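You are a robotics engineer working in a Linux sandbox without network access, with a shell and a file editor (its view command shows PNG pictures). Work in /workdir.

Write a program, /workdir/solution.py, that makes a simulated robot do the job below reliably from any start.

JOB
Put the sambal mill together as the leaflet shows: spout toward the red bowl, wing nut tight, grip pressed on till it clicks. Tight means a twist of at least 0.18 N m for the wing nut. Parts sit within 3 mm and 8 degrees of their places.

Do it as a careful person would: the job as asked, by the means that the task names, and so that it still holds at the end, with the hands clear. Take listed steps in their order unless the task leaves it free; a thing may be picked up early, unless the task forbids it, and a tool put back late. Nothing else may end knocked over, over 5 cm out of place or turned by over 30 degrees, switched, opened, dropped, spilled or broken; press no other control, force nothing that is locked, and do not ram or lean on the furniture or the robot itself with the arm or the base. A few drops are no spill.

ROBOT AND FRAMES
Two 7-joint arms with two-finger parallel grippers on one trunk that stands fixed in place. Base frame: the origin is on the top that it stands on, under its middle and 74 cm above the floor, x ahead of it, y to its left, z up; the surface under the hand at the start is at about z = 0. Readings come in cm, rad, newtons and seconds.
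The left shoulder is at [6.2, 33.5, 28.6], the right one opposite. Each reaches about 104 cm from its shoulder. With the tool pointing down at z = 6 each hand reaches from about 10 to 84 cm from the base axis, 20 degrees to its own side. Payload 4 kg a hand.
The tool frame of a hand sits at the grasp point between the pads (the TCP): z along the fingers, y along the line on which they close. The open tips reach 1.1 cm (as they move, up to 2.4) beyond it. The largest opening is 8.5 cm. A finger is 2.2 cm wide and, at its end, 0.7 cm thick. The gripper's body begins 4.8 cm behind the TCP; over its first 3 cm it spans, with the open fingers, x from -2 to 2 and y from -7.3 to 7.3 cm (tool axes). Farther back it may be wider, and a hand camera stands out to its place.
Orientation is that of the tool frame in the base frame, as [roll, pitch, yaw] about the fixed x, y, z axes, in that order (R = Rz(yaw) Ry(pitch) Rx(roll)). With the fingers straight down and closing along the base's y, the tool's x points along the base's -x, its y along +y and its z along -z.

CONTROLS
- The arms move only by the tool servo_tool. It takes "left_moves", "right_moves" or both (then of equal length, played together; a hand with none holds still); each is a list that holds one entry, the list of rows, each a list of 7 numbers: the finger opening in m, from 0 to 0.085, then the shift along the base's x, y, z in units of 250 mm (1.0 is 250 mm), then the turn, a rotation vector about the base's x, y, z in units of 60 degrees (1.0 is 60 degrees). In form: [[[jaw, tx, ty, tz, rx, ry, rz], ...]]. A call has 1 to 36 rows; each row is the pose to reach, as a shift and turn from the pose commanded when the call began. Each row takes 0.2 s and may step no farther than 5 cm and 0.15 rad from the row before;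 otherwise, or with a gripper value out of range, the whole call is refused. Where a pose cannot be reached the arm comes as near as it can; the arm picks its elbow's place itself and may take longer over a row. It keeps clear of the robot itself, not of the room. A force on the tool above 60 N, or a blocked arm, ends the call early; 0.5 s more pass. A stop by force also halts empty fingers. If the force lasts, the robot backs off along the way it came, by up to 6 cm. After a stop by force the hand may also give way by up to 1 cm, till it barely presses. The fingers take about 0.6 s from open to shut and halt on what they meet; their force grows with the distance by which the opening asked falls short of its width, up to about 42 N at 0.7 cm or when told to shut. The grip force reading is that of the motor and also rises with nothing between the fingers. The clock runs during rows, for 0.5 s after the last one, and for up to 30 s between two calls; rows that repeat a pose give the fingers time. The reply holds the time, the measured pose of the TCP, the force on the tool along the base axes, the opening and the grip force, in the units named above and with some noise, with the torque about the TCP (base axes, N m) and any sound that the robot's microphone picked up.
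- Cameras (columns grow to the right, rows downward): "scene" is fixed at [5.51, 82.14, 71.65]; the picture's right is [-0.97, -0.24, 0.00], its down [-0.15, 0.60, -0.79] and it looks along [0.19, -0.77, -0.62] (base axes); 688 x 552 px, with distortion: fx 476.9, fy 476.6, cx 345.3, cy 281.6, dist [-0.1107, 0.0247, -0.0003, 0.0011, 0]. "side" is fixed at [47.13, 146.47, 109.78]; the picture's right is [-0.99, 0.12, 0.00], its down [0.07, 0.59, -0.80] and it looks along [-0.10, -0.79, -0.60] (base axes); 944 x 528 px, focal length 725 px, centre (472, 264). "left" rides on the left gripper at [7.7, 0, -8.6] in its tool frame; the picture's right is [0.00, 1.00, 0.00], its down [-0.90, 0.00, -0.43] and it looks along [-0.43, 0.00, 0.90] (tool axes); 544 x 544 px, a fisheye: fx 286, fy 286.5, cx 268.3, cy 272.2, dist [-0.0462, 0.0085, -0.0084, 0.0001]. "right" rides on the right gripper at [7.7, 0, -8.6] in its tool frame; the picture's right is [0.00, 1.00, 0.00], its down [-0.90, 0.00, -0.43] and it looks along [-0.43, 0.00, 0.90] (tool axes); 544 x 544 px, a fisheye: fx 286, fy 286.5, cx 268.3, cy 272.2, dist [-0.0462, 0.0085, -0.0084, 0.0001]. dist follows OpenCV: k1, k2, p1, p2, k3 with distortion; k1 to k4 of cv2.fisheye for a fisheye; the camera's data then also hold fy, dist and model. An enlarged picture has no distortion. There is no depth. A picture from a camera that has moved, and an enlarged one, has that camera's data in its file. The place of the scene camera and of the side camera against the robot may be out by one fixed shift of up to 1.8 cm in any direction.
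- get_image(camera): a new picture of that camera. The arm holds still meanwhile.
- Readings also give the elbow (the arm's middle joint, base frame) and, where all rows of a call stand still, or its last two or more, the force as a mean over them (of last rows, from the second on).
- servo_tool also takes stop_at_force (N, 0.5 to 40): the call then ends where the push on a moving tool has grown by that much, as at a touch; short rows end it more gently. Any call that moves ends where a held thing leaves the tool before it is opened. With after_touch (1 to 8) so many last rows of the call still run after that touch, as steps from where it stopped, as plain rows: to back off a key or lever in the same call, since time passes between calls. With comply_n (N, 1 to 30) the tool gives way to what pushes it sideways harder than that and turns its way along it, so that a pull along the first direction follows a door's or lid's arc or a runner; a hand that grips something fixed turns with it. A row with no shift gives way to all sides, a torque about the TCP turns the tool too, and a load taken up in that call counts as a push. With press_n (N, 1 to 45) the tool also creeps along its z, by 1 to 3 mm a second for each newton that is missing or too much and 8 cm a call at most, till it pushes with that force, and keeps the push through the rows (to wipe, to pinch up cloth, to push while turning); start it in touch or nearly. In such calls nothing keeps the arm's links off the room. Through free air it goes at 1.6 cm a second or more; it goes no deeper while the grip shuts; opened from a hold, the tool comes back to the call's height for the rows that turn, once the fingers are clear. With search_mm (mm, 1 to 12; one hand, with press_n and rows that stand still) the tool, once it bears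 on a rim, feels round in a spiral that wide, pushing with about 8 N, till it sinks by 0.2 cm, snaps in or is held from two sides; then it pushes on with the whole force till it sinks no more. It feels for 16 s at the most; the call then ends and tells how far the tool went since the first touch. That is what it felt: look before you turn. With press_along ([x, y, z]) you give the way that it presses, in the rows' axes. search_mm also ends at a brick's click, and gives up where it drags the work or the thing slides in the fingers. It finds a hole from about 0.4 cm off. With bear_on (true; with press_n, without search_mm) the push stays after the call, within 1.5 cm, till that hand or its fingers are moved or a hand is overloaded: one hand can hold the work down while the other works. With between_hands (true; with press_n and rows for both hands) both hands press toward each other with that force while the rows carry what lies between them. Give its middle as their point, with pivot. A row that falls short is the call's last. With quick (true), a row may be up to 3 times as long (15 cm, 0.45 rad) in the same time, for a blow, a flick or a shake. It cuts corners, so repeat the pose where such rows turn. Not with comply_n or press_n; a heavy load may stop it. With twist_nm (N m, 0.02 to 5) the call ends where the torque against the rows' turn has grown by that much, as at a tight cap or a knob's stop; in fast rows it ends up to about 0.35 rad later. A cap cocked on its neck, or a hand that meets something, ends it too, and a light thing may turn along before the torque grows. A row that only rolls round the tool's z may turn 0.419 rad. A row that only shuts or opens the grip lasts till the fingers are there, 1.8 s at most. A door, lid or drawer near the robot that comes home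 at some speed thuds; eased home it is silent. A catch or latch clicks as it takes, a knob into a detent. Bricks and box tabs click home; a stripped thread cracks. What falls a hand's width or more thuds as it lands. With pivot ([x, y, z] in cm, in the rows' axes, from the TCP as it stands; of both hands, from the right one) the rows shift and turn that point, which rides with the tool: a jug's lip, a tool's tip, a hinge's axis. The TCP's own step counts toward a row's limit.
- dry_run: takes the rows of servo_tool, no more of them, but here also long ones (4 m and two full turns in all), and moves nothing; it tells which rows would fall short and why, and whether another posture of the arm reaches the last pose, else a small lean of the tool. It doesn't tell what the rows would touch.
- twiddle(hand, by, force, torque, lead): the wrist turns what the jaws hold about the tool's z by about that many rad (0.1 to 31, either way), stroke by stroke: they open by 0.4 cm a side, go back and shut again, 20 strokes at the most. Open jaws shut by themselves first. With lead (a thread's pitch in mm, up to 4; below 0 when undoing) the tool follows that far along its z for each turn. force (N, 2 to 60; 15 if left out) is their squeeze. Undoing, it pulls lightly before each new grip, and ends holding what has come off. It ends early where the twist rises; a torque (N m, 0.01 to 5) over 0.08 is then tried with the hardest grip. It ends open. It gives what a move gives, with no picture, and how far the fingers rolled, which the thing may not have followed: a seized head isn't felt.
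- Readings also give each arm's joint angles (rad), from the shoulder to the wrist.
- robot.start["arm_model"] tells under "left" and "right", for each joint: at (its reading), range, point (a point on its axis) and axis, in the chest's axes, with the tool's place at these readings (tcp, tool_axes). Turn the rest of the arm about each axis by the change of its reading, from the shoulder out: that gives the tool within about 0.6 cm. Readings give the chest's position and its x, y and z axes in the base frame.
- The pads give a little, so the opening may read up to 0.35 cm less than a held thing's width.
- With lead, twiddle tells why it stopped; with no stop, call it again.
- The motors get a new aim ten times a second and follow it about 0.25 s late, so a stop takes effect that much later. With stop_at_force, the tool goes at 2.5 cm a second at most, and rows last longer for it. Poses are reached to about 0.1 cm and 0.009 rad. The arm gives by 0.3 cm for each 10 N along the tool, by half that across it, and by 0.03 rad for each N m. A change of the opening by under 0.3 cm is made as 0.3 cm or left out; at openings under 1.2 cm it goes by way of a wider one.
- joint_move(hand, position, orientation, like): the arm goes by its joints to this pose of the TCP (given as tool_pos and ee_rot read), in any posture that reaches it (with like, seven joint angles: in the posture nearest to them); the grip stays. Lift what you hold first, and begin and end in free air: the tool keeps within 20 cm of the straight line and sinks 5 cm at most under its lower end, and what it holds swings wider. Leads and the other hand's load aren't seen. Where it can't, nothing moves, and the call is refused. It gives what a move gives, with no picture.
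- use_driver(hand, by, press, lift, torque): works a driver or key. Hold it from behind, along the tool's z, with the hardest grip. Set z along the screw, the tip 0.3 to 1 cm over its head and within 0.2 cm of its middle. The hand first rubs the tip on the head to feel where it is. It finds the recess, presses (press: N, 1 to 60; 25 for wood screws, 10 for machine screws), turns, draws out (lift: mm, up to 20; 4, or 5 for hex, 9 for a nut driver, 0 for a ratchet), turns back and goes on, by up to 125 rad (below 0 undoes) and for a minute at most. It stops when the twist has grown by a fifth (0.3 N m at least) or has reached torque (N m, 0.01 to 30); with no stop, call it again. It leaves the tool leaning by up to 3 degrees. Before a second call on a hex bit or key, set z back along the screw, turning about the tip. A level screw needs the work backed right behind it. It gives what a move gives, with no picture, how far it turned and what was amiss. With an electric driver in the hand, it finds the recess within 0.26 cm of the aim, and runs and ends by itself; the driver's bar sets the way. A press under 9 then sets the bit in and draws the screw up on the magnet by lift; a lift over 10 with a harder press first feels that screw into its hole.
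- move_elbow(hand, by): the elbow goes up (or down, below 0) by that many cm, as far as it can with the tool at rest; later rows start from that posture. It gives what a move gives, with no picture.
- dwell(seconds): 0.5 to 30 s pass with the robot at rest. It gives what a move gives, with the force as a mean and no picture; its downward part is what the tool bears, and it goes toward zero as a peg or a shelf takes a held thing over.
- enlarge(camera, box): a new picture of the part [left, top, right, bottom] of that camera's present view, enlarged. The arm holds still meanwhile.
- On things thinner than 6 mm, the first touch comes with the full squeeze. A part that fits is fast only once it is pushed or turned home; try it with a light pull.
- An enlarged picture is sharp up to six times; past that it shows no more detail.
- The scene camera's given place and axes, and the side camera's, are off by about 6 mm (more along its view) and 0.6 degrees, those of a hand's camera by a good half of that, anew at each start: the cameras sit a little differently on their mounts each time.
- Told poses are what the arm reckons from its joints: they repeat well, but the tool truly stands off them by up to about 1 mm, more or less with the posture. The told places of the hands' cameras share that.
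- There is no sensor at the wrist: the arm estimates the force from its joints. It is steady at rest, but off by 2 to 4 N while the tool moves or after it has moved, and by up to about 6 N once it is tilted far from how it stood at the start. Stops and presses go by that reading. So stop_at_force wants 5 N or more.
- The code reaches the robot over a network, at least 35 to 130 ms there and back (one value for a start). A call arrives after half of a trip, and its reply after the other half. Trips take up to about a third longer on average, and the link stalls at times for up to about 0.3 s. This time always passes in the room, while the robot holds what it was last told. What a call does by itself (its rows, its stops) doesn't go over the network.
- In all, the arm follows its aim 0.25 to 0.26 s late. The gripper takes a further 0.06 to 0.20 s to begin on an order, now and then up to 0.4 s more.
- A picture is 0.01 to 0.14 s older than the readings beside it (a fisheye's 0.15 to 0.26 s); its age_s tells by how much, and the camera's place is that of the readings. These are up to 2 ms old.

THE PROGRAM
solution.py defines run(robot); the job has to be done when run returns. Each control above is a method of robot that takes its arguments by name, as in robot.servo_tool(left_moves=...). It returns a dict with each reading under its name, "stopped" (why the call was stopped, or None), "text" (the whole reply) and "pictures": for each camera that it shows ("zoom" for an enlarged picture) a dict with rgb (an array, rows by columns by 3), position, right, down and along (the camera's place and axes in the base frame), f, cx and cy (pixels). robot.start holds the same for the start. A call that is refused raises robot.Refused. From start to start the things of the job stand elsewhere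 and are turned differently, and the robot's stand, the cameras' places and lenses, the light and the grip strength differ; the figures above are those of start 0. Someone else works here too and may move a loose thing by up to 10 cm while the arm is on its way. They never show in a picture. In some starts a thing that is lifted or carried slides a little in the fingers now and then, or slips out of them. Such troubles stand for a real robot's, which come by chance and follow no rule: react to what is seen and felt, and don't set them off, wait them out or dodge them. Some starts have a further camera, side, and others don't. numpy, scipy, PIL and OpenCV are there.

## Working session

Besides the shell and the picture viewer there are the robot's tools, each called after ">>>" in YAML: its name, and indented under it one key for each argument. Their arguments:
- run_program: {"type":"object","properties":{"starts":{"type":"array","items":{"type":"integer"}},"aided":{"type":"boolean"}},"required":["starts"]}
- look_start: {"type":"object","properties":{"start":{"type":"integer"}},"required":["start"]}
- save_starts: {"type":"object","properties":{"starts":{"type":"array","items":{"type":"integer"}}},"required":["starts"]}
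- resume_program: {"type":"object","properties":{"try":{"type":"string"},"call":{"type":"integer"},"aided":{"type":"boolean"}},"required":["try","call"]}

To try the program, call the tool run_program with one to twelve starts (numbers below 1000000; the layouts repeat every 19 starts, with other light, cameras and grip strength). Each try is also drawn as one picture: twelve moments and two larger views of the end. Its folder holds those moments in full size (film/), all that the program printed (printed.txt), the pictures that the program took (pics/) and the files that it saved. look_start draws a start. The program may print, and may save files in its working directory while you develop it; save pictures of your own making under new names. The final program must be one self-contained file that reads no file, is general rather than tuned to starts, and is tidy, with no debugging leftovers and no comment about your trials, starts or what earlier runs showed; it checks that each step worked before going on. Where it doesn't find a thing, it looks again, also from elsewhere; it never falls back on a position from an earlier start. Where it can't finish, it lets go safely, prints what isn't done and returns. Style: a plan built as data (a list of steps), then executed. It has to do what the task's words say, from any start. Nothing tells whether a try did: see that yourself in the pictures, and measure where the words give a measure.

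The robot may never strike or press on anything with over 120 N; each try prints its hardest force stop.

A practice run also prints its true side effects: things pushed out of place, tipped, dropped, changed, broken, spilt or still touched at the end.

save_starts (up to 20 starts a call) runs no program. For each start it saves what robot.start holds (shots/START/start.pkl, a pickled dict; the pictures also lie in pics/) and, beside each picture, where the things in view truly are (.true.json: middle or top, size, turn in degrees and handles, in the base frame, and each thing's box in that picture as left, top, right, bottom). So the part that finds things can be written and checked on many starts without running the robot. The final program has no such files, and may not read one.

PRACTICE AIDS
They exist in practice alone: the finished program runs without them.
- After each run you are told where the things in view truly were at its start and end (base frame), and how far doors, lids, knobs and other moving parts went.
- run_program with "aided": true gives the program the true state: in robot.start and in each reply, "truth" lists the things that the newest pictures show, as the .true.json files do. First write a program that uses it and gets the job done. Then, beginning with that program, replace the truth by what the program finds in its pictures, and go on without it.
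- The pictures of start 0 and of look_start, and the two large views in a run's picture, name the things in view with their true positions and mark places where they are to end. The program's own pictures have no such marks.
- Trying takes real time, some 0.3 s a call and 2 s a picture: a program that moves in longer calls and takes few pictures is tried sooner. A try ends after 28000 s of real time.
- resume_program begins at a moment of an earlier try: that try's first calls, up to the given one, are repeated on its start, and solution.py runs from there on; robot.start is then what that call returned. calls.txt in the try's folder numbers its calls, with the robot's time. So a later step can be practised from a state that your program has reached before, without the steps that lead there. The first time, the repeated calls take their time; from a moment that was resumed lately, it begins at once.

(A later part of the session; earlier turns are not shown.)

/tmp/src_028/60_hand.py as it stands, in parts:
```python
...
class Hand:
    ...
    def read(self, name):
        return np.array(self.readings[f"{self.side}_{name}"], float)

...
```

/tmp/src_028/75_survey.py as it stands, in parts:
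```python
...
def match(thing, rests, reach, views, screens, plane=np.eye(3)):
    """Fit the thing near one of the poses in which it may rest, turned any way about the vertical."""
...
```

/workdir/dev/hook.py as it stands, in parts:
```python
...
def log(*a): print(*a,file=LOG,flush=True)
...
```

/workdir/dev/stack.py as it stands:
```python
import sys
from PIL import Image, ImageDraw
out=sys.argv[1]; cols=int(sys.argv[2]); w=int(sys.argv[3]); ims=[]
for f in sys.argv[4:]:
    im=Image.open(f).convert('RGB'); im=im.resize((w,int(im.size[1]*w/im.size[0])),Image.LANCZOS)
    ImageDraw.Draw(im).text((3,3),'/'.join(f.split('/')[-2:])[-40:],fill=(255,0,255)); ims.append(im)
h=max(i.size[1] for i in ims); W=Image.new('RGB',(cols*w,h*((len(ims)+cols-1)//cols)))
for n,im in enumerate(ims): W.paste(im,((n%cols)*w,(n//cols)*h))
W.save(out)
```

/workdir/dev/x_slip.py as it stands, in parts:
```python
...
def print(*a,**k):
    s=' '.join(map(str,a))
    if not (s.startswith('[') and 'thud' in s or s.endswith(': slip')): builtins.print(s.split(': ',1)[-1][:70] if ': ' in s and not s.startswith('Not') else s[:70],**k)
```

```bash
cd /workdir && for s in 1 54 64; do echo "-- $s"; grep -B9 -A3 "TROUBLE the spouted pan" runs/028_start$s/log.txt | cut -c1-190; done; echo; grep -B14 -A8 "TROUBLE the crank grip is not" runs/028_start65/log.txt | cut -c1-190; grep "^==" runs/028_start64/log.txt runs/028_start66/log.txt | sed 's/.*log.txt:== //' | awk '{printf "%s %s %s| ", $1,$2,$NF}'
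```

```text
-- 1
[78 180s] l servo {'stop_at_force': 9.0} [42.55 37.36  8.44]  F [-1.1 -1.2  0.9] Mz 0.07 w 1.93 
    fit sight spouted pan [ 0.07 -0.01 -0.07] [0.  0.  0.2] sup 0.81
[80 182s] l servo {'stop_at_force': 9.0} [41.63 37.38  5.59]  F [ 0.1  0.2 -1. ] Mz 0.05 w 1.93 
    fit sight spouted pan [-0.04  0.    0.02] [0.  0.  0.3] sup 0.80
[82 185s] l servo {'stop_at_force': 9.0} [40.76 37.5   3.24]  F [-0.2 -0.4 -0.3] Mz -0.05 w 1.93 
    fit sight spouted pan [-0.03 -0.03 -0.05] [0.  0.  0.1] sup 0.77
[84 186s] l servo  [40.77 37.48  3.25]  F [ 0.  -0.3  0.2] Mz -0.12 w 0.28 
[85 187s] l servo  [40.85 37.47  5.27] z=1.99 F [-0.8 -1.6 -3.1] Mz -0.08 w 0.28 
[86 189s] l servo  [40.79 37.45 12.27] z=9.00 F [-1.5 -1.1 -1.2] Mz -0.27 w 0.0 stopped in row 4 (left hand): the held thing left the tool; the commanded pose is now the measured one
  TROUBLE the spouted pan is not properly in the fingers
[87 190s] l servo  [40.77 37.45 12.3 ]  F [-2.2 -2.7 -2.3] Mz -0.3 w 1.19 
== pan on the boss, spout toward the bowl rss 262 cpu 42
[88 191s] r joint  [ 34.98 -46.55  42.55]  F [0.  0.2 1. ] Mz -0.15 w 8.5 
-- 54
[69 145s] l servo {'stop_at_force': 9.0} [31.11 13.6   8.45]  F [2.  2.8 1.8] Mz 0.4 w 1.93 
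    fit sight spouted pan [ 0.01 -0.02  0.  ] [0.  0.  0.1] sup 0.84
[71 147s] l servo {'stop_at_force': 9.0} [30.46 14.34  5.62]  F [1.  0.4 1.2] Mz 0.19 w 1.93 
    fit sight spouted pan [-0.02  0.04 -0.01] [0. 0. 0.] sup 0.80
[73 149s] l servo {'stop_at_force': 9.0} [29.92 14.99  3.22]  F [2.6 0.5 2. ] Mz 0.36 w 1.93 
    fit sight spouted pan [-0.07  0.06 -0.04] [0.  0.  0.2] sup 0.72
[75 150s] l servo  [29.92 14.97  3.26]  F [2.4 1.7 1.9] Mz 0.29 w 0.28 
[76 152s] l servo  [29.91 14.91  5.29] z=1.98 F [2.9 1.1 0.5] Mz 0.17 w 0.28 
[77 153s] l servo  [29.85 14.95 12.32] z=9.05 F [1.6 1.4 0.2] Mz 0.14 w 0.0 stopped in row 4 (left hand): the held thing left the tool; the commanded pose is now the measured one
  TROUBLE the spouted pan is not properly in the fingers
[78 154s] l servo  [29.85 14.95 12.29]  F [1.6 1.7 0.9] Mz 0.22 w 1.2 
== pan on the boss, spout toward the bowl rss 261 cpu 44
[79 155s] r joint  [ 35.01 -46.47  42.61]  F [ 0.2 -1.6 -0.3] Mz -0.1 w 8.51 
-- 64
[71 167s] l servo {'stop_at_force': 9.0} [41.13 56.51  8.43]  F [0.7 0.9 0.2] Mz 0.02 w 1.95 
    fit sight spouted pan [0.01 0.05 0.01] [ 0.  0. -0.] sup 0.83
[73 169s] l servo {'stop_at_force': 9.0} [41.53 55.6   5.63]  F [0.1 1.4 0.7] Mz -0.07 w 1.95 
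    fit sight spouted pan [ 0.01 -0.04 -0.02] [ 0.  0. -0.] sup 0.77
[75 172s] l servo {'stop_at_force': 9.0} [41.79 54.8   3.2 ]  F [-0.2  1.  -0.6] Mz 0.05 w 1.95 
    fit sight spouted pan [-0.    0.04  0.06] [0.  0.  0.1] sup 0.76
[77 173s] l servo  [41.81 54.8   3.24]  F [ 0.5  1.4 -0.5] Mz -0.04 w 0.29 
[78 175s] l servo  [41.77 54.87  5.26] z=1.99 F [-0.7  0.2 -3.9] Mz -0.1 w 0.29 
[79 176s] l servo  [41.85 54.83 10.87] z=7.62 F [-0.7  0.4 -1. ] Mz -0.04 w 0.0 stopped in row 4 (left hand): the held thing left the tool; the commanded pose is now the measured one
  TROUBLE the spouted pan is not properly in the fingers
[80 177s] l servo  [41.85 54.84 10.83]  F [-0.2  1.1 -0.3] Mz -0.06 w 1.2 
[81 179s] l servo  [40.85 57.53 19.43]  F [ 0.6  1.1 -1. ] Mz -0.14 w 1.2 
== pan on the boss, spout toward the bowl rss 263 cpu 42

[557 1188s] r servo {'stop_at_force': 7.0} [29.69 -6.96 25.33] z=20.10 F [-3.2  1.   0.6] Mz -0.14 w 2.92 stopped in row 4 (right hand): the force on the tool changed by as much as was asked
[558 1195s] r servo {'press_n': 7.0, 'search_mm': 2.5} [29.31 -7.   23.41] z=18.18 F [-3.3  0.8  1.1] Mz 0.04 w 2.92 stopped in row 2 (right hand): it sank and bears again, or is held from t
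      clock: 1195.2
[559 1196s] r servo {'stop_at_force': 7.0} [29.29 -6.99 23.88] z=18.65 F [-3.4  0.4 -0.1] Mz 0.03 w 2.92 
    fit fitted crank grip [-0.26  0.02  0.16] [ 0.3  5.  -0. ] sup 0.48 [0.1  0.   0.16] [-0.06 -0.29 -0.54]
    fit fitted crank grip [-0.38  0.42 -0.02] [6.3 6.  0. ] sup 0.51 [ 0.12 -0.    0.34] [-0.05 -0.31 -0.6 ]
    fit fitted crank grip [-0.35 -0.17 -0.2 ] [-5.7  5.9  0. ] sup 0.50 [ 0.11 -0.01  0.35] [-0.05 -0.31 -0.6 ]
    fit fitted crank grip [-0.45  0.01 -0.04] [ 0.2  9.  -0. ] sup 0.45 [ 0.1  -0.05  0.04] [-0.06 -0.27 -0.47]
    fit fitted crank grip [ 0.8  0.  -0.2] [ 0.2 -8.7 -0. ] sup 0.96 [ 0.41 -0.04  0.08] [-0.07 -0.22 -0.35]
    fit fitted crank grip [-0.01  0.01 -0.01] [ 0.1 -0.  -0. ] sup 0.95 [ 0.41 -0.04  0.11] [-0.06 -0.23 -0.35]
  TRUTH moved crank grip [29.4, -7.0, 21.6] -> [29.6, -7.0, 21.0] 21.0
[562 1205s] r servo  [29.29 -7.   23.86]  F [-3.4  0.4  0.1] Mz 0.03 w 3.84 
[563 1207s] r servo  [28.4  -6.95 32.89]  F [-2.3 -0.9  0.3] Mz -0.14 w 3.84 
    fit inspect crank grip [0.41 0.09 0.1 ] [-0.3  0.2 -0. ] sup 0.95
  TROUBLE the crank grip is not on its seat
== grip on the crank's pin rss 266 cpu 191
[566 1217s] r joint  [ 35.   -46.57  42.56]  F [-3.2  1.5  0.4] Mz 0.1 w 3.84 
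[567 1218s] l servo  [13.66 -7.09 24.44]  F [-0.2  2.3  1.3] Mz -0.11 w 4.52 
[568 1230s] l joint  [29.6  -6.97 32.34]  F [-0.6  0.5 -0.1] Mz -0.06 w 4.52 
    fit sight crank grip [-0.06 -0.03  0.12] [0. 0. 0.] sup 0.95
[571 1234s] l servo {'stop_at_force': 9.0} [29.49 -7.03 28.84]  F [0.1 0.5 0.1] Mz 0.08 w 4.52 
    fit sight crank grip [-0.01 -0.01  0.12] [0. 0. 0.] sup 0.94
[573 1236s] l servo {'stop_at_force': 9.0} [29.49 -7.05 25.8 ]  F [0.  0.4 1. ] Mz 0.05 w 4.52 
mill and 1| pan on 41| pan on 42| lower burr 61| brass spacer 70| upper burr 81| hopper on 410| crank on 419| nylon washer 431| wing nut 439| wing nut 445| grip on 447| grip pressed 455| mill and 1| pan on 45| lower burr 56| brass spacer 79| upper burr 94| hopper on 105| crank on 112| nylon washer 324| wing nut 334| wing nut 342| grip on 344| grip pressed 353| 
```

```bash
cd /workdir && grep -B32 "^\[557 " runs/028_start65/log.txt | cut -c1-170; sed -n '/^== upper burr/,/^== hopper/p' runs/028_start64/log.txt | cut -c1-130 | head -24
```

```text
[523 1125s] r servo  [29.04  2.92 22.19]  F [-4.1  0.  -0.4] Mz 0.04 w 2.64 
[524 1127s] r servo  [28.97  2.98 31.21]  F [-3.5 -0.2  0.6] Mz -0.03 w 2.64 
    fit inspect wing nut [ 0.01 -0.06 -0.07] [ 0.6 -0.2  1.8] sup 0.69
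  TRUTH {'centre': [29.0, 3.0, 20.5], 'yaw': 105.0, 'tilt': 0, 'foot_top_z': [19.5, 21.6]}
STATE 9 526
== grip on the crank's pin rss 266 cpu 170
[527 1133s] l joint  [34.98 46.5  42.62]  F [-0.4  0.1  0. ] Mz -0.13 w 8.53 
[528 1135s] r servo  [28.99  2.98 31.16]  F [-3.5 -0.1  0.9] Mz -0.01 w 4.52 
[529 1143s] r joint  [ 0.08 14.79 21.28]  F [-2.9  1.4  0.7] Mz 0.06 w 4.52 
[530 1144s] r joint  [ 0.12 14.82 14.27]  F [-3.8  1.  -1.2] Mz 0.11 w 4.52 
    fit sight crank grip [ 0.05 -0.03  0.05] [0. 0. 0.] sup 0.95
[533 1148s] r servo {'stop_at_force': 9.0} [ 0.09 14.8  10.76]  F [-2.9 -0.5  1.1] Mz 0.21 w 4.52 
    fit sight crank grip [-0.03 -0.01  0.06] [0. 0. 0.] sup 0.96
[535 1150s] r servo {'stop_at_force': 9.0} [ 0.06 14.72  7.76]  F [-2.2  0.8  0.5] Mz -0.02 w 4.52 
    fit sight crank grip [-0.01  0.02  0.1 ] [0. 0. 0.] sup 0.97
[537 1153s] r servo {'stop_at_force': 9.0} [ 0.06 14.72  5.23]  F [-2.8  0.5  0.5] Mz 0.02 w 4.52 
    fit sight crank grip [-0.02  0.02  0.12] [0. 0. 0.] sup 0.97
[539 1155s] r servo  [ 0.07 14.75  5.28]  F [-2.2  1.3  0.8] Mz 0.05 w 2.92 
[540 1156s] r servo  [ 0.07 14.77  7.32] z=2.04 F [-3.3 -0.4 -1. ] Mz -0.06 w 2.92 
[541 1158s] r servo  [ 0.12 14.77 14.33] z=9.05 F [-2.4 -0.2 -0.8] Mz -0.01 w 2.92 
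[542 1160s] r joint  [23.64 -2.99 32.33] z=27.05 F [-2.2  0.5 -1.6] Mz -0.01 w 2.92 
[543 1162s] r joint  [29.87 -7.18 28.25] z=22.97 F [-2.3 -1.7 -0.2] Mz -0.09 w 2.92 
[544 1163s] l servo  [34.99 46.48 42.59]  F [-0.4  0.1  0.2] Mz -0.13 w 8.53 
[545 1169s] l joint  [25.78 17.75 43.04]  F [ 2.6 -0.3 -0.2] Mz 0.12 w 8.53 
[546 1173s] l joint  [11.76  2.71 31.4 ]  F [-0.9 -0.6  2.1] Mz -0.05 w 8.53 
[547 1174s] l joint  [13.67 -7.11 24.42]  F [0.1 2.3 1.6] Mz -0.11 w 8.53 
    fit follow_base crank [ 0.35 -0.05  0.05] [ 0.   0.  -2.6] sup 0.72 [0.17 0.02 0.11] [-0.02  0.01 -0.07]
    fit fitted crank grip [-0.57 -0.18 -0.01] [ 0.  -0.1  0. ] sup 0.88 [ 0.42 -0.03  0.16] [-0.08 -0.04  0.05]
    fit fitted crank grip [-0.59 -0.03  0.14] [ 0.  -0.1 -0. ] sup 0.88 [ 0.42 -0.03  0.16] [-0.08 -0.04  0.05]
[553 1184s] r servo {'stop_at_force': 12.0} [29.67 -7.09 26.02] z=20.73 F [-2.7  0.9  0.5] Mz -0.03 w 2.92 
    fit fitted crank grip [-0.52 -0.04  0.13] [ 0.   5.1 -0. ] sup 0.57 [ 0.4  -0.02 -0.04] [-0.08 -0.3  -0.5 ]
[556 1187s] r servo {'stop_at_force': 12.0} [29.71 -6.99 25.54] z=20.31 F [-2.2  2.  -0.7] Mz -0.05 w 2.92 
[557 1188s] r servo {'stop_at_force': 7.0} [29.69 -6.96 25.33] z=20.10 F [-3.2  1.   0.6] Mz -0.14 w 2.92 stopped in row 4 (right hand): the force on the tool changed by 
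== upper burr on the spacer rss 263 cpu 81
[202 436s] l joint  [26.19  4.64 32.36]  F [-1.1  0.7 -0.9] Mz -0.03 w 3.01 
[203 440s] l joint  [35.03 46.56 42.6 ]  F [ 0.3  1.4 -2.5] Mz -0.08 w 3.01 
[204 442s] r servo  [47.13  4.85 28.39]  F [ 0.1 -1.4 -0.5] Mz 0.02 w 3.97 
[205 445s] r joint  [ 6.81 11.57 16.98]  F [2.4 1.4 0.1] Mz 0.0 w 3.97 
    fit sight upper burr [ 0.    0.03 -0.  ] [0.  0.  1.2] sup 0.84
[208 449s] r servo {'stop_at_force': 9.0} [ 6.89 11.62 13.47]  F [1.5 0.2 0.3] Mz 0.14 w 3.97 
    fit sight upper burr [0.   0.01 0.03] [0.  0.  0.2] sup 0.83
[210 451s] r servo {'stop_at_force': 9.0} [ 6.87 11.66 10.48]  F [1.4 0.4 0.3] Mz 0.16 w 3.97 
    fit sight upper burr [-0.02 -0.   -0.  ] [0.  0.  0.1] sup 0.84
[212 454s] r servo {'stop_at_force': 9.0} [ 6.83 11.67  8.  ]  F [2.4 0.1 0.2] Mz 0.09 w 3.97 
    fit sight upper burr [-0.05 -0.01 -0.01] [0.  0.  0.1] sup 0.85
[214 455s] r servo  [ 6.81 11.64  7.98]  F [ 1.6 -0.6  0. ] Mz 0.03 w 2.56 
[215 457s] r servo  [ 6.86 11.73 10.04] z=2.06 F [ 1.5 -0.5 -6.2] Mz -0.06 w 2.56 
[216 458s] r servo  [ 6.89 11.62 16.98] z=9.00 F [ 1.1  0.1 -5.3] Mz -0.14 w 2.56 
[217 460s] r joint  [11.75 12.79 26.24] z=18.26 F [ 0.8  0.9 -5.5] Mz -0.07 w 2.56 
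[218 464s] r joint  [28.98 23.11 31.77] z=23.79 F [-0.1  0.2 -4.1] Mz 0.03 w 2.56 
[219 466s] l servo  [35.06 46.53 42.56]  F [ 0.2  1.4 -2.5] Mz -0.08 w 8.51 
[220 499s] l joint  [45.45 39.64 34.45]  F [-0.9  1.1 -1.1] Mz -0.08 w 8.51 
    fit fitted upper burr [-0.03  0.24  0.08] [0.1 0.  0.2] sup 0.82 [ 0.01 -0.   -0.08] [-0.16 -0.   -0.11]
    fit fitted upper burr [-0.03  0.09  0.08] [0.1 0.  0.2] sup 0.82 [ 0.01 -0.   -0.08] [-0.16 -0.   -0.11]
[224 506s] r servo {'stop_at_force': 12.0} [28.95 22.84 29.54] z=21.64 F [ 1.1  1.6 -3.2] Mz 0.04 w 2.56 
    fit fitted upper burr [ 0.03 -0.04 -0.09] [-0.1  0.   0. ] sup 0.79 [ 0.02 -0.03  0.  ] [-0.15 -0.03 -0.01]
[227 508s] r servo {'stop_at_force': 12.0} [28.96 22.91 29.16] z=21.17 F [ 0.3  1.4 -3.8] Mz 0.21 w 2.56 
```

```bash
cd /workdir && ls runs/028_start65/ov5[45]*; python dev/stack.py /tmp/a.png 1 1100 runs/028_start65/ov55*follow* runs/028_start65/ov55[25]*fitted*
```

```text
runs/028_start65/ov550_follow_base_crank.jpg
runs/028_start65/ov552_fitted_grip.jpg
runs/028_start65/ov555_fitted_grip.jpg
```

View /tmp/a.png

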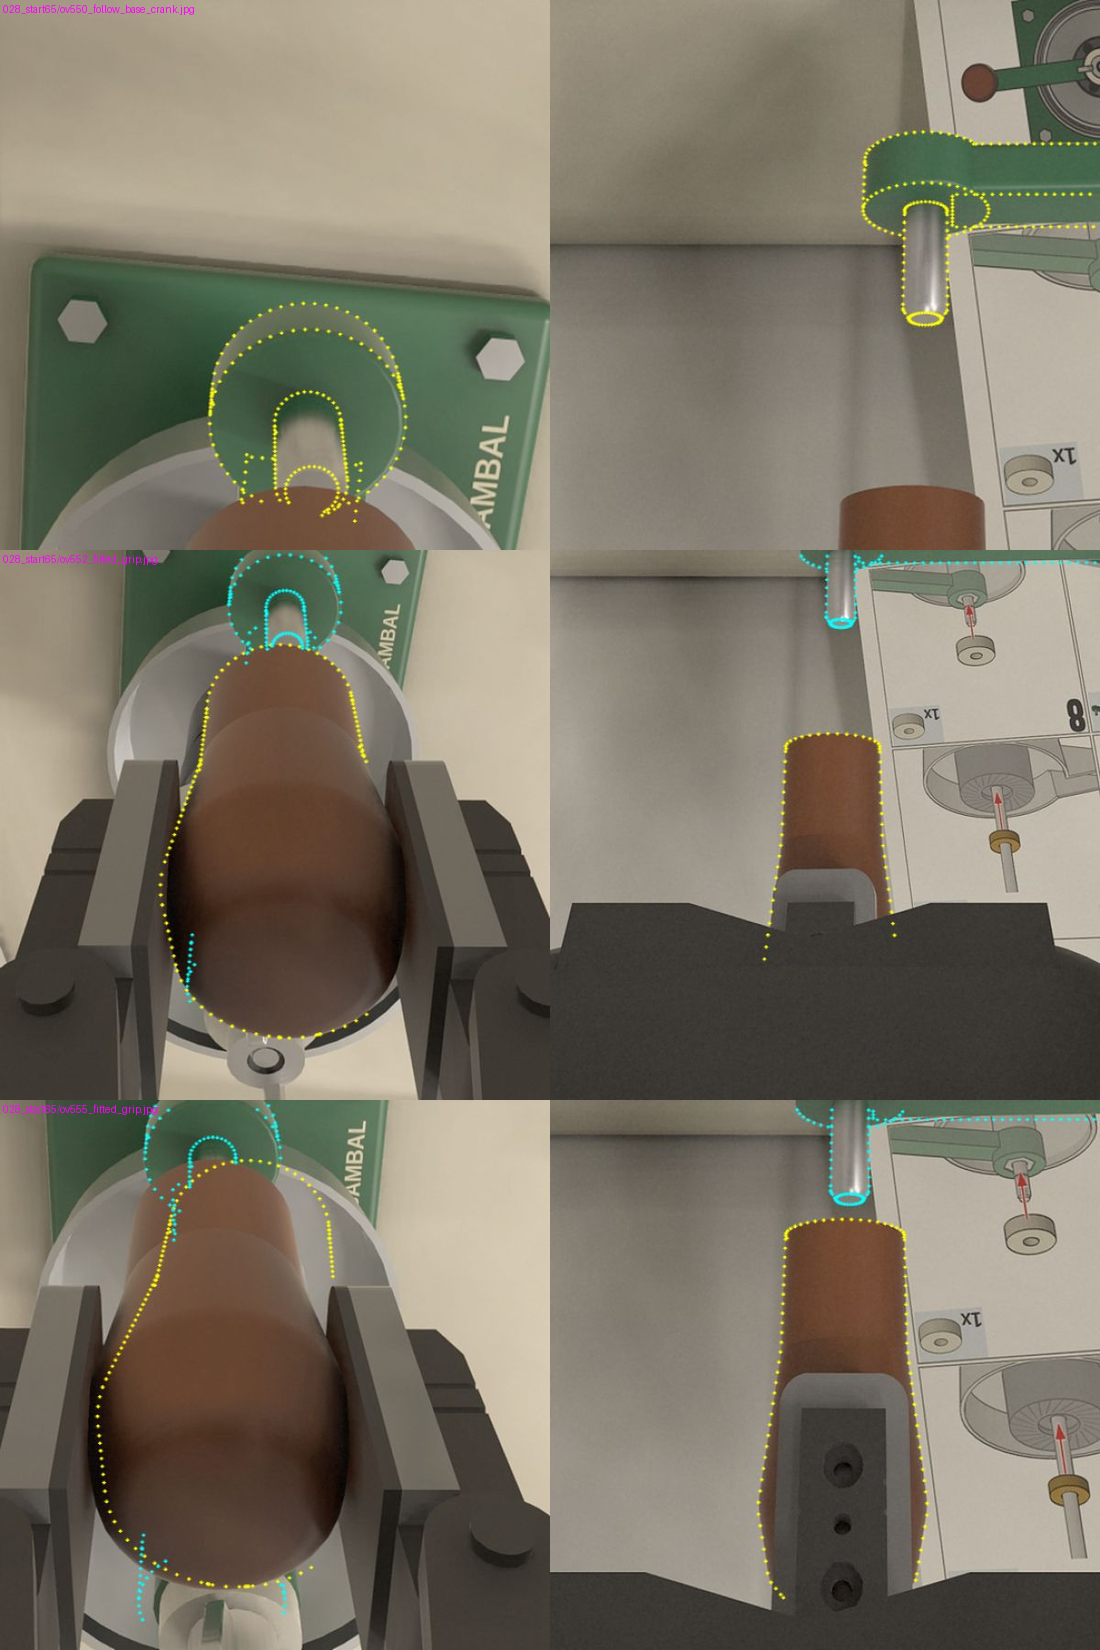

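```bash
cd /workdir && sed -n '/^== wing nut started/,/^== wing nut tight/p' runs/028_start24/log.txt | cut -c1-175 | grep -v "fit sight\|stop_at_force': 9" | head -75; ls runs/028_start24/ov3[78]*
```

```text
== wing nut started on the thread rss 261 cpu 115
[334 661s] l joint  [35.01 46.5  42.6 ]  F [-0.1 -1.3 -0.2] Mz -0.04 w 3.68 
[335 663s] r servo  [ 27.94 -16.91  27.76]  F [-1.3 -2.1  0.2] Mz -0.16 w 3.28 
[336 669s] r joint  [28.61  7.17 26.25]  F [-1.2 -1.4 -1.5] Mz -0.11 w 3.28 
[337 671s] r joint  [11.08 12.44 11.72]  F [ 0.  -1.9  0.4] Mz -0.1 w 3.28 
[346 681s] r servo  [11.15 12.5   2.76]  F [-0.4 -0.3 -1.5] Mz 0.05 w 1.84 
[347 682s] r servo  [11.17 12.48  4.71] z=1.95 F [-1.  -0.5 -2.4] Mz -0.01 w 1.84 
[348 684s] r servo  [11.08 12.44 11.74] z=8.98 F [-0.9 -0.1 -0.7] Mz -0.06 w 1.84 
[349 686s] r joint  [20.95 10.6  26.25] z=23.49 F [ 0.3 -0.3 -1. ] Mz -0.04 w 1.72 
[350 687s] r joint  [23.88 -2.06 26.65] z=23.89 F [ 0.3 -0.1 -0.7] Mz 0.06 w 1.72 
[351 689s] l servo  [35.03 46.48 42.58]  F [ 0.  -1.2 -0.2] Mz -0.04 w 8.52 
[352 692s] l joint  [42.07 16.13 28.39]  F [0.4 0.9 0.1] Mz 0.07 w 8.52 
    fit fitted wing nut [-0.13 -0.02  0.22] [-4.4  7.3  9.3] sup 0.45 [-0.02 -0.01 -0.09] [ 0.    0.01 -0.17]
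    fit fitted wing nut [-0.05 -0.17 -0.22] [-13.8  -1.1   5.1] sup 0.35 [-0.02  0.01  0.08] [ 0.01  0.07 -0.04]
    fit fitted wing nut [-0.03 -0.16 -0.08] [-7.8  0.9  4.4] sup 0.29 [-0.01  0.03  0.07] [ 0.01  0.06 -0.06]
    fit fitted wing nut [-0.07 -0.12 -0.09] [-8.7  2.1  4.9] sup 0.36 [-0.02  0.    0.07] [ 0.01  0.07 -0.05]
    fit fitted wing nut [ 0.05 -0.09  0.  ] [-3.6  1.  13.2] sup 0.46 [-0.01  0.08  0.04] [ 0.01  0.06 -0.06]
    fit fitted wing nut [-0.1  -0.04 -0.06] [ 3.6 -1.3 -7.6] sup 0.52 [-0.01  0.06 -0.04] [ 0.02  0.03 -0.14]
  TROUBLE the wing nut is not to be seen where the fingers should hold it
[356 708s] r servo {'stop_at_force': 20} [23.87 -2.05 26.63] z=23.87 F [ 0.3 -0.3 -0.6] Mz 0.08 w 1.72 
== wing nut started on the thread rss 261 cpu 130
[357 711s] l joint  [35.01 46.57 42.61]  F [ 1.2 -1.5 -1.7] Mz -0.36 w 8.52 
[358 718s] r joint  [39.08 16.03  7.78] z=5.02 F [-1.5 -0.3 -0.3] Mz 0.03 w 1.72 
[359 720s] r servo {'stop_at_force': 7.0} [39.05 16.02  5.2 ] z=2.44 F [ 1.4  0.6 -1.1] Mz 0.01 w 1.72 
[360 725s] r servo {'stop_at_force': 7.0} [39.06 16.08  2.55] z=-0.21 F [-0.9 -1.4  3.2] Mz -0.02 w 1.72 
[361 727s] r servo  [39.05 16.07  2.54]  F [-0.2 -0.3 -0.5] Mz -0.03 w 2.64 
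[362 729s] r servo  [38.95 16.03 11.41]  F [ 0.3 -0.1  0.3] Mz 0.03 w 2.64 
[363 733s] r joint  [ 34.96 -46.56  42.64]  F [-1.6 -2.  -1. ] Mz -0.1 w 2.64 
[364 737s] l joint  [39.    2.54 36.65]  F [ 0.1  0.8 -0.8] Mz -0.08 w 8.52 
[368 740s] r joint  [ 35.   -46.54  42.63]  F [-1.6 -1.9 -1. ] Mz -0.1 w 2.64 
[369 750s] l joint  [30.2  24.66 20.76]  F [ 0.8 -1.3  0.6] Mz -0.14 w 8.52 
 IDENT wing nut [39. 16.] 55 | wing83 wing28 wing32 wing63 | wing nut err 0.16,0 2s
[372 760s] l joint  [34.98 46.55 42.58]  F [-0.4  0.3  0.3] Mz -0.22 w 8.52 
[373 761s] r servo  [ 35.   -46.54  42.62]  F [-1.6 -1.9 -1. ] Mz -0.09 w 3.32 
[374 764s] r joint  [ 49.29 -17.15  26.24]  F [ 1.  -0.9  0.1] Mz 0.08 w 3.32 
[375 766s] r joint  [38.87 16.08 11.68]  F [ 0.8 -1.9 -0.5] Mz -0.01 w 3.32 
[384 776s] r servo  [38.87 16.05  2.65]  F [ 0.4 -0.3  0.6] Mz 0.12 w 1.84 
[385 777s] r servo  [38.82 16.02  4.62] z=1.90 F [ 0.1 -0.4 -1.6] Mz 0.07 w 1.84 
[386 778s] r servo  [38.79 15.98 11.66] z=8.94 F [-0.4 -0.3 -1.3] Mz 0.01 w 1.84 
[387 782s] r joint  [30.97  7.26 21.92] z=19.20 F [ 0.1 -0.1 -0.9] Mz 0.09 w 0.88 stopped (right hand): the held thing left the tool; the commanded pose is now the measured on
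  TROUBLE the right arm was stopped: stopped (right hand): the held thing left the tool; the commanded pose is now the measured one
[388 783s] r servo  [30.96  7.24 21.85]  F [ 0.2 -0.4 -1.1] Mz 0.1 w 2.56 
== wing nut started on the thread rss 261 cpu 134
[389 788s] r joint  [ 34.97 -46.53  42.58]  F [ 0.6 -0.7 -0.7] Mz 0.09 w 2.56 
[390 795s] l joint  [30.54  6.57 29.08]  F [0.9 1.5 0.4] Mz -0.21 w 8.52 
[394 802s] r joint  [ 34.98 -46.5   42.58]  F [ 0.7 -1.2  0.1] Mz 0.08 w 2.56 
[395 809s] l joint  [38.92 -6.29 17.84]  F [-0.8  0.2 -0.7] Mz -0.09 w 8.52 
 IDENT wing nut [31.  8.] 52 | wing85 wing35 wing36 wing80 | wing nut err 0.08,0 8s
[398 820s] l joint  [34.99 46.54 42.59]  F [-0.1  0.2  0.5] Mz -0.12 w 8.52 
[399 821s] r servo  [ 34.98 -46.5   42.58]  F [ 0.8 -1.3  0.3] Mz 0.07 w 3.28 
[400 825s] r joint  [33.38  5.39 11.36]  F [-0.2 -0.9  0.1] Mz -0.08 w 3.28 
[409 836s] r servo  [31.27  7.23  2.78]  F [ 0.2 -1.5 -0.9] Mz -0.03 w 1.84 
[410 837s] r servo  [31.19  7.26  4.82] z=2.04 F [-1.1 -2.2 -1.9] Mz -0.16 w 1.84 
[411 838s] r servo  [31.22  7.24 11.82] z=9.04 F [ 0.2 -1.4 -0.9] Mz -0.13 w 1.88 
[412 843s] r joint  [33.54  8.15  9.29] z=6.51 F [-0.7 -0.6 -0.8] Mz 0.0 w 0.76 stopped (right hand): the held thing left the tool; the commanded pose is now the measured one
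  TROUBLE the right arm was stopped: stopped (right hand): the held thing left the tool; the commanded pose is now the measured one
[413 844s] r servo  [33.56  8.13  9.27]  F [-1.  -0.5 -0.5] Mz 0.03 w 2.64 
[414 846s] r servo  [35.81  9.74 17.84]  F [-1.2 -0.1 -1. ] Mz -0.03 w 2.64 
== wing nut started on the thread rss 261 cpu 146
[415 850s] r joint  [ 34.98 -46.52  42.59]  F [-0.4 -0.8  0.2] Mz -0.02 w 2.64 
[416 857s] l joint  [33.11  7.92 39.03]  F [ 0.4 -1.2  0. ] Mz -0.06 w 8.52 
[420 862s] r joint  [ 34.98 -46.52  42.58]  F [-0.4 -0.8  0.3] Mz -0.03 w 2.64 
[421 869s] l joint  [41.   -7.35 17.77]  F [ 0.1 -1.4  1. ] Mz -0.17 w 8.52 
 IDENT wing nut [34.  6.] 27 | wing84 wing40 wing41 wing68 | wing nut err 0.15,0 7s
[424 875s] r joint  [ 34.97 -46.52  42.58]  F [-0.5 -0.9  0.2] Mz -0.03 w 2.64 
[425 877s] l servo  [41.01 -7.35 17.79]  F [ 0.1 -1.5  0.9] Mz -0.17 w 3.32 
[426 879s] l joint  [34.53  0.29 17.86]  F [ 1. -1. -1.] Mz -0.12 w 3.32 
[427 887s] l joint  [33.02  6.37 11.72]  F [-0.1  0.3 -0.4] Mz -0.23 w 3.32 
[436 898s] l servo  [32.92  6.43  2.75]  F [-0.8  0.2  0. ] Mz -0.07 w 1.84 
[437 899s] l servo  [32.95  6.43  4.74] z=1.99 F [-1.1 -0.2 -1.3] Mz -0.34 w 1.84 
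[438 900s] l servo  [33.01  6.41 11.79] z=9.04 F [-0.9 -1.2 -1. ] Mz -0.16 w 1.84 
[439 904s] l joint  [33.85  5.9  26.14] z=23.39 F [-0.1 -0.1 -2.3] Mz -0.21 w 1.84 
[440 906s] l joint  [23.89 -2.   26.62] z=23.87 F [ 0.3 -0.3 -0.1] Mz -0.03 w 1.84 
[441 908s] r servo  [ 34.98 -46.51  42.63]  F [-0.8 -1.  -0.6] Mz -0.05 w 8.52 
[442 914s] r joint  [ 18.2  -23.22  36.64]  F [ 0.9 -2.   0.5] Mz 0.03 w 8.52 
runs/028_start24/ov371_ident_nut.jpg
```

```bash
cd /workdir && cat > dev/slips.py <<'EOF'
import sys,glob,re,os
for d in sorted(glob.glob('/workdir/runs/*_start*')):
    if not os.path.exists(d+'/log.txt') or d.split('/')[-1][:3]<sys.argv[1]: continue
    L=open(d+'/log.txt').read().split('\n')
    if any('FELL' in l for l in L): continue
    step='';out=[];w=None;z=None;t0=0;prev=None
    for l in L:
        if l.startswith('=='): step=l.split()[1]+('B' if 'burr on' in l else '')
        m=re.match(r'\[(\d+) (\d+)s\] (\w) (\w+).*z=([-\d.]+).* w ([\d.]+)',l)
        if m:
            if prev is None: t0=int(m[2]); w0=float(m[6])
            if 'left the tool' in l: out.append(f'{step}:OUT {m[4]} z{float(m[5]):.0f} t{int(m[2])-t0}')
            elif prev is not None and abs(float(m[6])-prev)>.09 and float(m[5])>1 and 'nut tight' not in step and m[4]!='dwell' and abs(float(m[6])-prev)<1.9: out.append(f'{step}:w{prev}>{m[6]} z{float(m[5]):.0f}')
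            prev=float(m[6])
        elif l.startswith('['): prev=None if (' l ' in l or ' r ' in l) and 'z=' not in l and False else prev
        if l.startswith('==') or 'TROUBLE' in l or 'sight' in l: prev=None
        m=re.match(r'\s+fit fitted (.*?) \[(.*?)\] \[(.*?)\] sup ([\d.]+)',l)
    if out: print(d.split('/')[-1],*out,sep=' | ')
EOF
python dev/slips.py 010 | cut -c1-260
```

```text
017_start3 | lowerB:OUT servo z8 t2
017_start7 | lowerB:w5.6>5.48 z7 | lowerB:w5.48>5.64 z6 | lowerB:w5.48>5.64 z6
018_start3 | lowerB:OUT joint z10 t3
019_start20 | wing:w1.85>1.72 z20
019_start22 | wing:w1.85>1.72 z20 | wing:OUT servo z22 t0 | wing:OUT servo z22 t0
019_start24 | crank:OUT joint z14 t4 | wing:w1.84>1.72 z20 | wing:OUT servo z22 t0 | wing:w1.84>0.76 z21
019_start25 | wing:w1.84>1.73 z20
019_start26 | wing:OUT servo z22 t0 | wing:OUT servo z22 t0 | wing:OUT servo z22 t0 | wing:OUT servo z22 t0 | wing:OUT servo z22 t0
019_start31 | wing:OUT joint z16 t0
019_start35 | wing:w1.84>1.73 z20
020_start22 | wing:w1.85>1.72 z20
020_start24 | crank:OUT servo z9 t1 | wing:OUT servo z8 t2 | wing:w1.84>1.72 z20
020_start26 | wing:w1.85>1.72 z20
020_start28 | lowerB:OUT joint z22 t11 | lowerB:OUT servo z20 t82
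020_start31 | wing:w1.84>1.72 z20
020_start35 | wing:w1.84>1.73 z20
022_start38 | nylon:w2.88>2.77 z20 | wing:w1.84>1.73 z20 | wing:w1.8>3.31 z20
022_start39 | wing:w1.84>1.72 z20 | wing:w1.84>3.32 z20
022_start40 | wing:w1.82>1.71 z20 | wing:w1.79>3.27 z20
022_start41 | wing:w1.84>1.73 z20 | wing:w1.8>3.28 z20
022_start42 | wing:w1.84>1.73 z20 | wing:w1.79>3.29 z19
022_start44 | wing:w1.84>3.31 z20
022_start45 | wing:w1.83>1.71 z20 | wing:w1.8>3.29 z20
022_start47 | wing:w1.8>3.28 z20
022_start51 | wing:w1.8>3.31 z20 | grip:OUT joint z20 t6
022_start52 | lowerB:w5.65>5.54 z30 | nylon:w2.99>2.77 z11 | wing:w1.84>1.73 z20 | wing:w1.8>3.31 z20
024_start0 | drop:w2.93>3.6 z19 | drop:w2.88>3.49 z19 | drop:w2.8>3.49 z19 | drop:w2.28>2.76 z19 | drop:w1.6>2.2 z19 | drop:w2.39>3.16 z19 | drop:w5.64>6.12 z19 | drop:w0.71>1.32 z18 | drop:w0.56>0.99 z19 | drop:w0.56>0.99 z19
024_start1 | drop:w3.99>4.58 z19 | drop:w2.9>3.57 z19 | drop:w3.01>3.46 z19 | drop:w2.97>3.46 z19 | drop:w2.13>2.73 z19 | drop:w1.61>2.24 z19 | drop:w2.34>3.08 z20 | drop:w5.6>6.16 z19 | drop:w5.63>6.09 z19 | drop:w0.63>1.29 z18 | drop:OUT joint z10 t3
024_start2 | drop:w1.82>2.43 z19 | drop:w3.0>3.5 z19 | drop:w3.0>3.5 z19 | drop:w2.13>2.74 z19 | drop:w1.6>2.24 z20 | drop:w1.6>2.24 z18 | drop:w2.55>3.12 z20 | drop:w5.62>6.12 z19 | drop:w0.68>1.29 z19 | drop:w0.27>0.99 z20 | drop:w0.27>0.99 z20
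024_start3 | drop:OUT joint z13 t6 | drop:w2.9>3.63 z19 | drop:OUT joint z11 t3 | drop:w2.24>2.77 z19 | drop:w1.58>2.21 z21 | drop:w2.41>3.17 z19 | drop:w5.51>6.17 z19 | drop:w0.69>1.29 z18 | drop:w0.56>0.99 z17
024_start5 | drop:w1.85>2.35 z19 | drop:w1.85>2.35 z19 | drop:w2.92>3.6 z19 | drop:w2.88>3.48 z19 | drop:w2.27>2.75 z19 | drop:w1.6>2.25 z19 | drop:w1.6>2.25 z20 | drop:w2.4>3.08 z19 | drop:w5.65>6.12 z19 | drop:w0.68>1.32 z19 | drop:w0.28>1.0 z20
024_start6 | drop:w1.72>2.44 z19 | drop:w2.88>3.48 z19 | drop:w2.76>3.48 z18 | drop:w2.28>2.76 z19 | drop:w0.8>1.4 z20 | drop:w2.4>3.16 z19 | drop:w5.55>6.16 z19 | drop:w0.68>1.28 z18 | drop:w0.28>1.0 z21 | drop:w0.28>1.0 z20
026_start1 | hopper:w0.66>0.56 z24 | nylon:w3.01>2.76 z30 | wing:OUT joint z15 t6
026_start28 | pan:OUT servo z8 t1 | hopper:OUT servo z9 t1 | nylon:w2.88>2.76 z19 | wing:OUT joint z5 t5 | wing:OUT joint z22 t11
026_start3 | lowerB:w5.61>5.51 z30 | wing:w1.82>1.72 z20 | wing:w1.72>3.37 z20 | wing:w3.37>1.72 z20 | wing:w1.72>3.37 z20 | wing:w3.37>1.72 z20 | wing:w1.72>1.82 z20 | wing:w1.82>3.27 z20 | wing:w3.27>1.82 z20 | wing:w1.75>1.85 z20 | wing:w1.82>3.33 z20
026_start51 | wing:w1.73>3.24 z20 | wing:w3.24>1.73 z20 | wing:w1.73>3.24 z20 | wing:w3.24>1.73 z20 | wing:w1.8>3.31 z20 | wing:w3.31>1.8 z20 | wing:w1.8>3.31 z20
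026_start53 | nylon:OUT joint z15 t3 | wing:w1.83>3.36 z20 | wing:w3.36>1.83 z20 | wing:w1.83>3.36 z20 | wing:w3.36>1.83 z20 | wing:w1.8>3.27 z20
026_start54 | brass:OUT servo z9 t1 | brass:OUT servo z9 t2 | brass:OUT servo z2 t0 | wing:w1.85>3.33 z20 | wing:w3.33>1.85 z20 | wing:w1.85>1.71 z20 | wing:w1.71>3.33 z20 | wing:w3.33>1.71 z20 | wing:w1.79>3.28 z20 | wing:w3.28>1.79 z20 | wing:w1.79>3.33 z20
026_start55 | wing:w1.84>3.37 z20 | wing:w3.37>1.84 z20 | wing:w1.84>1.73 z20 | wing:w1.8>3.26 z20 | wing:w3.26>1.8 z20 | wing:w1.8>3.26 z20 | wing:w3.26>1.8 z20 | wing:w1.8>3.33 z20
026_start56 | wing:w1.83>1.71 z20 | wing:w1.8>3.33 z20 | wing:w3.33>1.8 z20 | wing:w1.8>3.33 z20 | wing:w3.33>1.8 z20 | wing:w1.8>3.33 z20
026_start57 | wing:w1.84>3.32 z20 | wing:w3.32>1.84 z20 | wing:w1.84>1.72 z20 | wing:w1.76>3.35 z20 | wing:w3.35>1.76 z20 | wing:w1.8>3.28 z20 | wing:w3.28>1.8 z20 | wing:w1.8>3.28 z20 | wing:w3.28>1.8 z20 | wing:w1.8>3.28 z20
026_start59 | hopper:OUT joint z17 t3 | crank:OUT servo z9 t2 | wing:w1.85>1.72 z20 | wing:w1.79>3.31 z20
026_start61 | nylon:w2.99>2.87 z22 | wing:w1.8>1.71 z19 | wing:w1.71>1.8 z19 | wing:w1.8>3.28 z19 | wing:w3.28>1.8 z19 | wing:w1.8>3.28 z19
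028_start1 | pan:OUT servo z9 t2 | crank:OUT servo z9 t1 | crank:OUT servo z2 t0 | wing:w1.85>1.71 z20 | wing:w1.71>3.25 z20 | wing:w3.25>1.71 z20 | wing:w1.78>3.33 z19 | wing:w3.33>1.78 z19 | wing:w1.78>3.33 z19 | wing:w3.33>1.78 z19 | wing:w1.75>1.89 z19 | w
028_start24 | wing:w1.84>1.72 z23 | wing:OUT joint z19 t5 | wing:OUT joint z7 t6 | wing:w1.84>1.72 z20 | wing:w1.76>3.32 z20 | wing:w3.32>1.76 z20 | wing:w1.8>3.28 z20 | wing:w3.28>1.8 z20 | wing:w1.8>3.28 z20
028_start28 | nylon:w2.88>2.76 z19 | wing:w1.84>1.72 z20 | wing:w1.8>3.32 z20
028_start54 | pan:OUT servo z9 t1 | hopper:w0.76>0.56 z24 | crank:OUT joint z10 t4 | wing:OUT servo z2 t6 | wing:w1.85>1.71 z20 | wing:w1.79>3.28 z20 | wing:w3.28>1.79 z20 | wing:w1.79>3.28 z20 | wing:w3.28>1.79 z20 | wing:w1.79>3.33 z20
028_start59 | brass:w2.27>2.12 z11 | nylon:w2.89>2.76 z21 | wing:w1.85>1.72 z20 | wing:w1.76>1.85 z20 | wing:w1.79>3.31 z20
028_start62 | wing:w1.85>1.72 z20 | wing:w1.75>3.37 z20 | wing:w3.37>1.75 z20 | wing:w1.82>3.27 z20
028_start63 | wing:w1.84>3.31 z20 | wing:w3.31>1.84 z20 | wing:w1.84>3.31 z20 | wing:w3.31>1.84 z20 | wing:w1.8>3.28 z19 | wing:w3.28>1.8 z20 | wing:w1.8>3.31 z19
028_start64 | pan:OUT servo z8 t1 | wing:w1.84>1.73 z20 | wing:w1.76>3.28 z20 | wing:w3.28>1.76 z20 | wing:w1.73>1.84 z20 | wing:w1.79>3.28 z20
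028_start65 | wing:w1.84>1.72 z20 | wing:w1.72>3.35 z20 | wing:w3.35>1.72 z20 | wing:w1.72>3.35 z20 | wing:w3.35>1.72 z20 | wing:w1.8>3.28 z20 | wing:w3.28>1.8 z20 | wing:w1.8>3.32 z20 | wing:w3.32>1.8 z20 | wing:w1.76>1.88 z20 | wing:w1.8>3.32 z20
028_start66 | wing:w1.84>3.36 z20 | wing:w3.36>1.84 z20 | wing:w1.84>1.72 z20 | wing:w1.72>3.36 z20 | wing:w3.36>1.72 z20 | wing:w1.76>3.28 z19 | wing:w3.28>1.76 z19 | wing:w1.8>3.32 z19
```

```bash
cd /workdir && sed -n '/^\[279 /,/^\[345 /p' runs/028_start1/log.txt | cut -c1-150 | grep -v "joint  " | head -44;  grep -B14 -A4 "TROUBLE the wing nut is not properly" runs/028_start54/log.txt | cut -c1-170; grep -B6 -A12 "TROUBLE the crank is no longer" runs/028_start54/log.txt | cut -c1-150
```

```text
[279 582s] l servo  [10.37 -3.72 11.81] z=8.95 F [ 0.4  0.  -1.7] Mz -0.08 w 0.59 stopped in row 4 (left hand): the held thing left the tool; the comm
  TROUBLE the crank is not properly in the fingers
[280 584s] l servo  [10.37 -3.72 11.8 ]  F [ 0.4  0.  -1.7] Mz -0.08 w 2.42 
[281 586s] l servo  [11.61 -6.21 20.37]  F [-2.1 -1.9 -0.2] Mz -0.25 w 2.42 
== crank on the upper burr's hexagon rss 262 cpu 101
 IDENT crank [ 8. -2.] 136 | crank73 crank27 crank33 crank73 | crank err 0.17,0 11s
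[294 629s] l servo  [35.04 46.53 42.57]  F [-0.5  0.  -2.3] Mz 0.1 w 2.42 
    fit sight crank [ 0.02 -0.08 -0.  ] [ 0.   0.  -0.2] sup 0.85
[299 642s] l servo {'stop_at_force': 9.0} [ 8.94 -8.29  9.03]  F [-0.8 -1.6 -0.4] Mz -0.12 w 2.42 
    fit sight crank [-0.    0.01 -0.02] [ 0.  0. -0.] sup 0.80
  TRUTH moved crank [7.9, -1.9, 1.5] -> [12.5, -6.8, 1.5] -94.0
[301 644s] l servo {'stop_at_force': 9.0} [ 8.19 -7.7   6.22]  F [-0.6 -1.5 -0.3] Mz -0.03 w 2.42 
    fit sight crank [-0.17  0.23 -0.  ] [0.  0.  1.3] sup 0.14
  TROUBLE the crank is no longer where it was
[303 646s] l servo  [10.41 -9.48 14.74]  F [ 0.9 -1.7 -1.7] Mz -0.13 w 2.42 
== crank on the upper burr's hexagon rss 262 cpu 115
 IDENT crank [13. -3.] 88 | crank67 crank52 crank68 crank85 crank28 crank35 | crank err 0.19,0 19s
[314 700s] l servo  [35.   46.5  42.55]  F [-0.1 -1.9 -0.3] Mz 0.04 w 3.08 
    fit sight crank [-0.01 -0.08 -0.05] [ 0.   0.  -0.2] sup 0.78
[319 713s] l servo {'stop_at_force': 9.0} [12.39 -7.41  7.99]  F [-0.3 -1.3  1.1] Mz 0.03 w 3.08 
    fit sight crank [ 0.01 -0.   -0.07] [ 0.  0. -0.] sup 0.79
[321 716s] l servo {'stop_at_force': 9.0} [12.51 -6.51  5.18]  F [-1.   0.6  2.3] Mz 0.12 w 3.08 
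    fit sight crank [ 0.05 -0.02 -0.11] [ 0.  0. -0.] sup 0.75
[323 718s] l servo {'stop_at_force': 9.0} [12.57 -5.8   2.83]  F [-1.5  0.   0.8] Mz 0.08 w 3.08 
    fit sight crank [-0.06 -0.05 -0.02] [ 0.  0. -0.] sup 0.64
[325 719s] l servo  [12.55 -5.78  2.83]  F [-1.6 -0.1  0.7] Mz 0.1 w 1.61 
[326 721s] l servo  [12.61 -5.83  4.82] z=1.99 F [-1.4 -0.9 -1.1] Mz 0.08 w 0.56 stopped in row 4 (left hand): the held thing left the tool; the comma
  TROUBLE the crank is not properly in the fingers
[327 722s] l servo  [12.61 -5.83  4.81]  F [-1.4 -0.9 -1. ] Mz 0.08 w 2.42 
[328 724s] l servo  [12.35 -8.66 13.41]  F [-1.4 -0.2  0.4] Mz -0.07 w 2.42 
== crank on the upper burr's hexagon rss 262 cpu 135
 IDENT crank [13. -6.] 139 | crank72 crank34 crank32 crank76 | crank err 0.18,0 14s
[343 784s] l servo  [35.06 46.53 42.57]  F [-2.2 -0.7 -0.4] Mz -0.04 w 3.08 
[428 936s] r joint  [15.85 21.74 11.33]  F [ 0.1 -0.7  0. ] Mz 0.05 w 3.36 
    fit sight wing nut [-0.17 -0.11 -0.08] [ 0.   0.  -0.7] sup 0.83
[431 939s] r servo {'stop_at_force': 9.0} [14.71 21.3   7.96]  F [ 0.3 -1.3 -0.1] Mz 0.07 w 3.36 
    fit sight wing nut [-0.04  0.   -0.09] [0. 0. 0.] sup 0.83
[433 941s] r servo {'stop_at_force': 9.0} [13.76 20.92  5.16]  F [ 0.5 -0.4 -2.4] Mz 0.0 w 3.36 
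    fit sight wing nut [ 0.04 -0.03 -0.12] [0. 0. 0.] sup 0.81
[435 944s] r servo {'stop_at_force': 9.0} [13.1  20.63  2.77]  F [ 0.6 -0.3 -1.1] Mz 0.17 w 3.36 
    fit sight wing nut [-0.03 -0.01 -0.14] [0.  0.  0.1] sup 0.78
[437 945s] r servo  [13.09 20.63  2.76]  F [ 0.2 -0.5 -1.2] Mz 0.19 w 1.71 
[438 946s] r servo  [13.08 20.6   4.87] z=2.11 F [-1.9 -0.6 -3.6] Mz -0.17 w 1.71 
[439 948s] r servo  [13.08 20.6  11.8 ] z=9.04 F [-2.  -2.7 -1.6] Mz -0.18 w 1.71 
[440 949s] r joint  [23.47 20.15  7.79] z=5.03 F [-0.7 -2.8  0.1] Mz -0.17 w 1.71 
[441 951s] r servo {'stop_at_force': 7.0} [23.49 20.12  5.25] z=2.49 F [-0.2 -1.7 -0.2] Mz -0.1 w 1.68 
[442 952s] r servo {'stop_at_force': 7.0} [23.48 20.12  5.15] z=2.39 F [ 0.  -2.4 -0.6] Mz -0.12 w 0.67 stopped in row 1 (right hand): the held thing left the tool; the c
  TROUBLE the wing nut is not properly in the fingers
[443 953s] r servo  [23.49 20.12  5.14]  F [ 0.  -2.3 -0.3] Mz -0.11 w 2.6 
[444 955s] r servo  [26.15 20.98 13.7 ]  F [-1.6 -2.8 -0.9] Mz -0.1 w 2.6 
== wing nut started on the thread rss 273 cpu 190
[445 959s] r joint  [ 41.09 -34.87  44.85]  F [-1.2 -2.1  0.3] Mz -0.17 w 2.6 
[297 625s] r joint  [-22.87 -13.42  32.38]  F [ 0.9 -2.9 -1.7] Mz -0.04 w 3.11 
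[298 626s] r joint  [-11.7  -20.95  28.71]  F [-0.4 -0.5  0. ] Mz -0.03 w 3.11 
[299 633s] r joint  [ -1.21 -18.36  44.08]  F [ 0.5 -1.2  0.2] Mz -0.14 w 3.11 
[300 639s] r joint  [ 7.46 -8.13 43.02]  F [-0.5 -1.8 -0.5] Mz -0.11 w 3.11 
[301 642s] r joint  [-3.53 20.88 11.57]  F [ 0.8 -2.  -0.3] Mz 0.2 w 3.11 
    fit sight crank [ 0.01 -0.08  0.1 ] [ 0.   0.  -0.6] sup 0.37
  TROUBLE the crank is no longer where it was
[304 645s] r servo  [-3.55 20.89 20.64]  F [-0.2 -1.7  0.9] Mz 0.04 w 3.11 
== crank on the upper burr's hexagon rss 263 cpu 115
[305 648s] r joint  [ 8.54  2.08 44.9 ]  F [-0.2 -2.4 -1. ] Mz -0.19 w 3.11 
[306 653s] r joint  [ 34.97 -46.5   42.59]  F [ 0.8  0.6 -0.2] Mz -0.16 w 3.11 
[307 658s] l joint  [-0.88 22.32 39.05]  F [2.8 1.3 0.2] Mz 0.26 w 8.48 
[311 669s] r joint  [ 34.96 -46.48  42.6 ]  F [ 0.8  0.3 -0.2] Mz -0.16 w 3.11 
[312 673s] l joint  [-7.92 16.73 28.72]  F [ 2.4 -0.2  2.2] Mz 0.24 w 8.48 
[313 675s] l joint  [-20.56  15.78  17.98]  F [2.2 0.3 0.1] Mz 0.2 w 8.48 
 IDENT crank [-4. 20.] 141 | crank81 crank49 crank51 crank72 crank28 crank32 | crank err 0.23,0 22s
[316 696s] l joint  [-23.99  15.26  32.41]  F [ 0.9 -0.5 -0.1] Mz 0.03 w 8.48 
[317 697s] l joint  [-15.43  20.34  43.  ]  F [ 1.8  0.9 -1.4] Mz 0.23 w 8.48 
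[318 700s] l joint  [ 1.58 17.45 44.02]  F [1.2 1.6 0.6] Mz 0.12 w 8.48 
```

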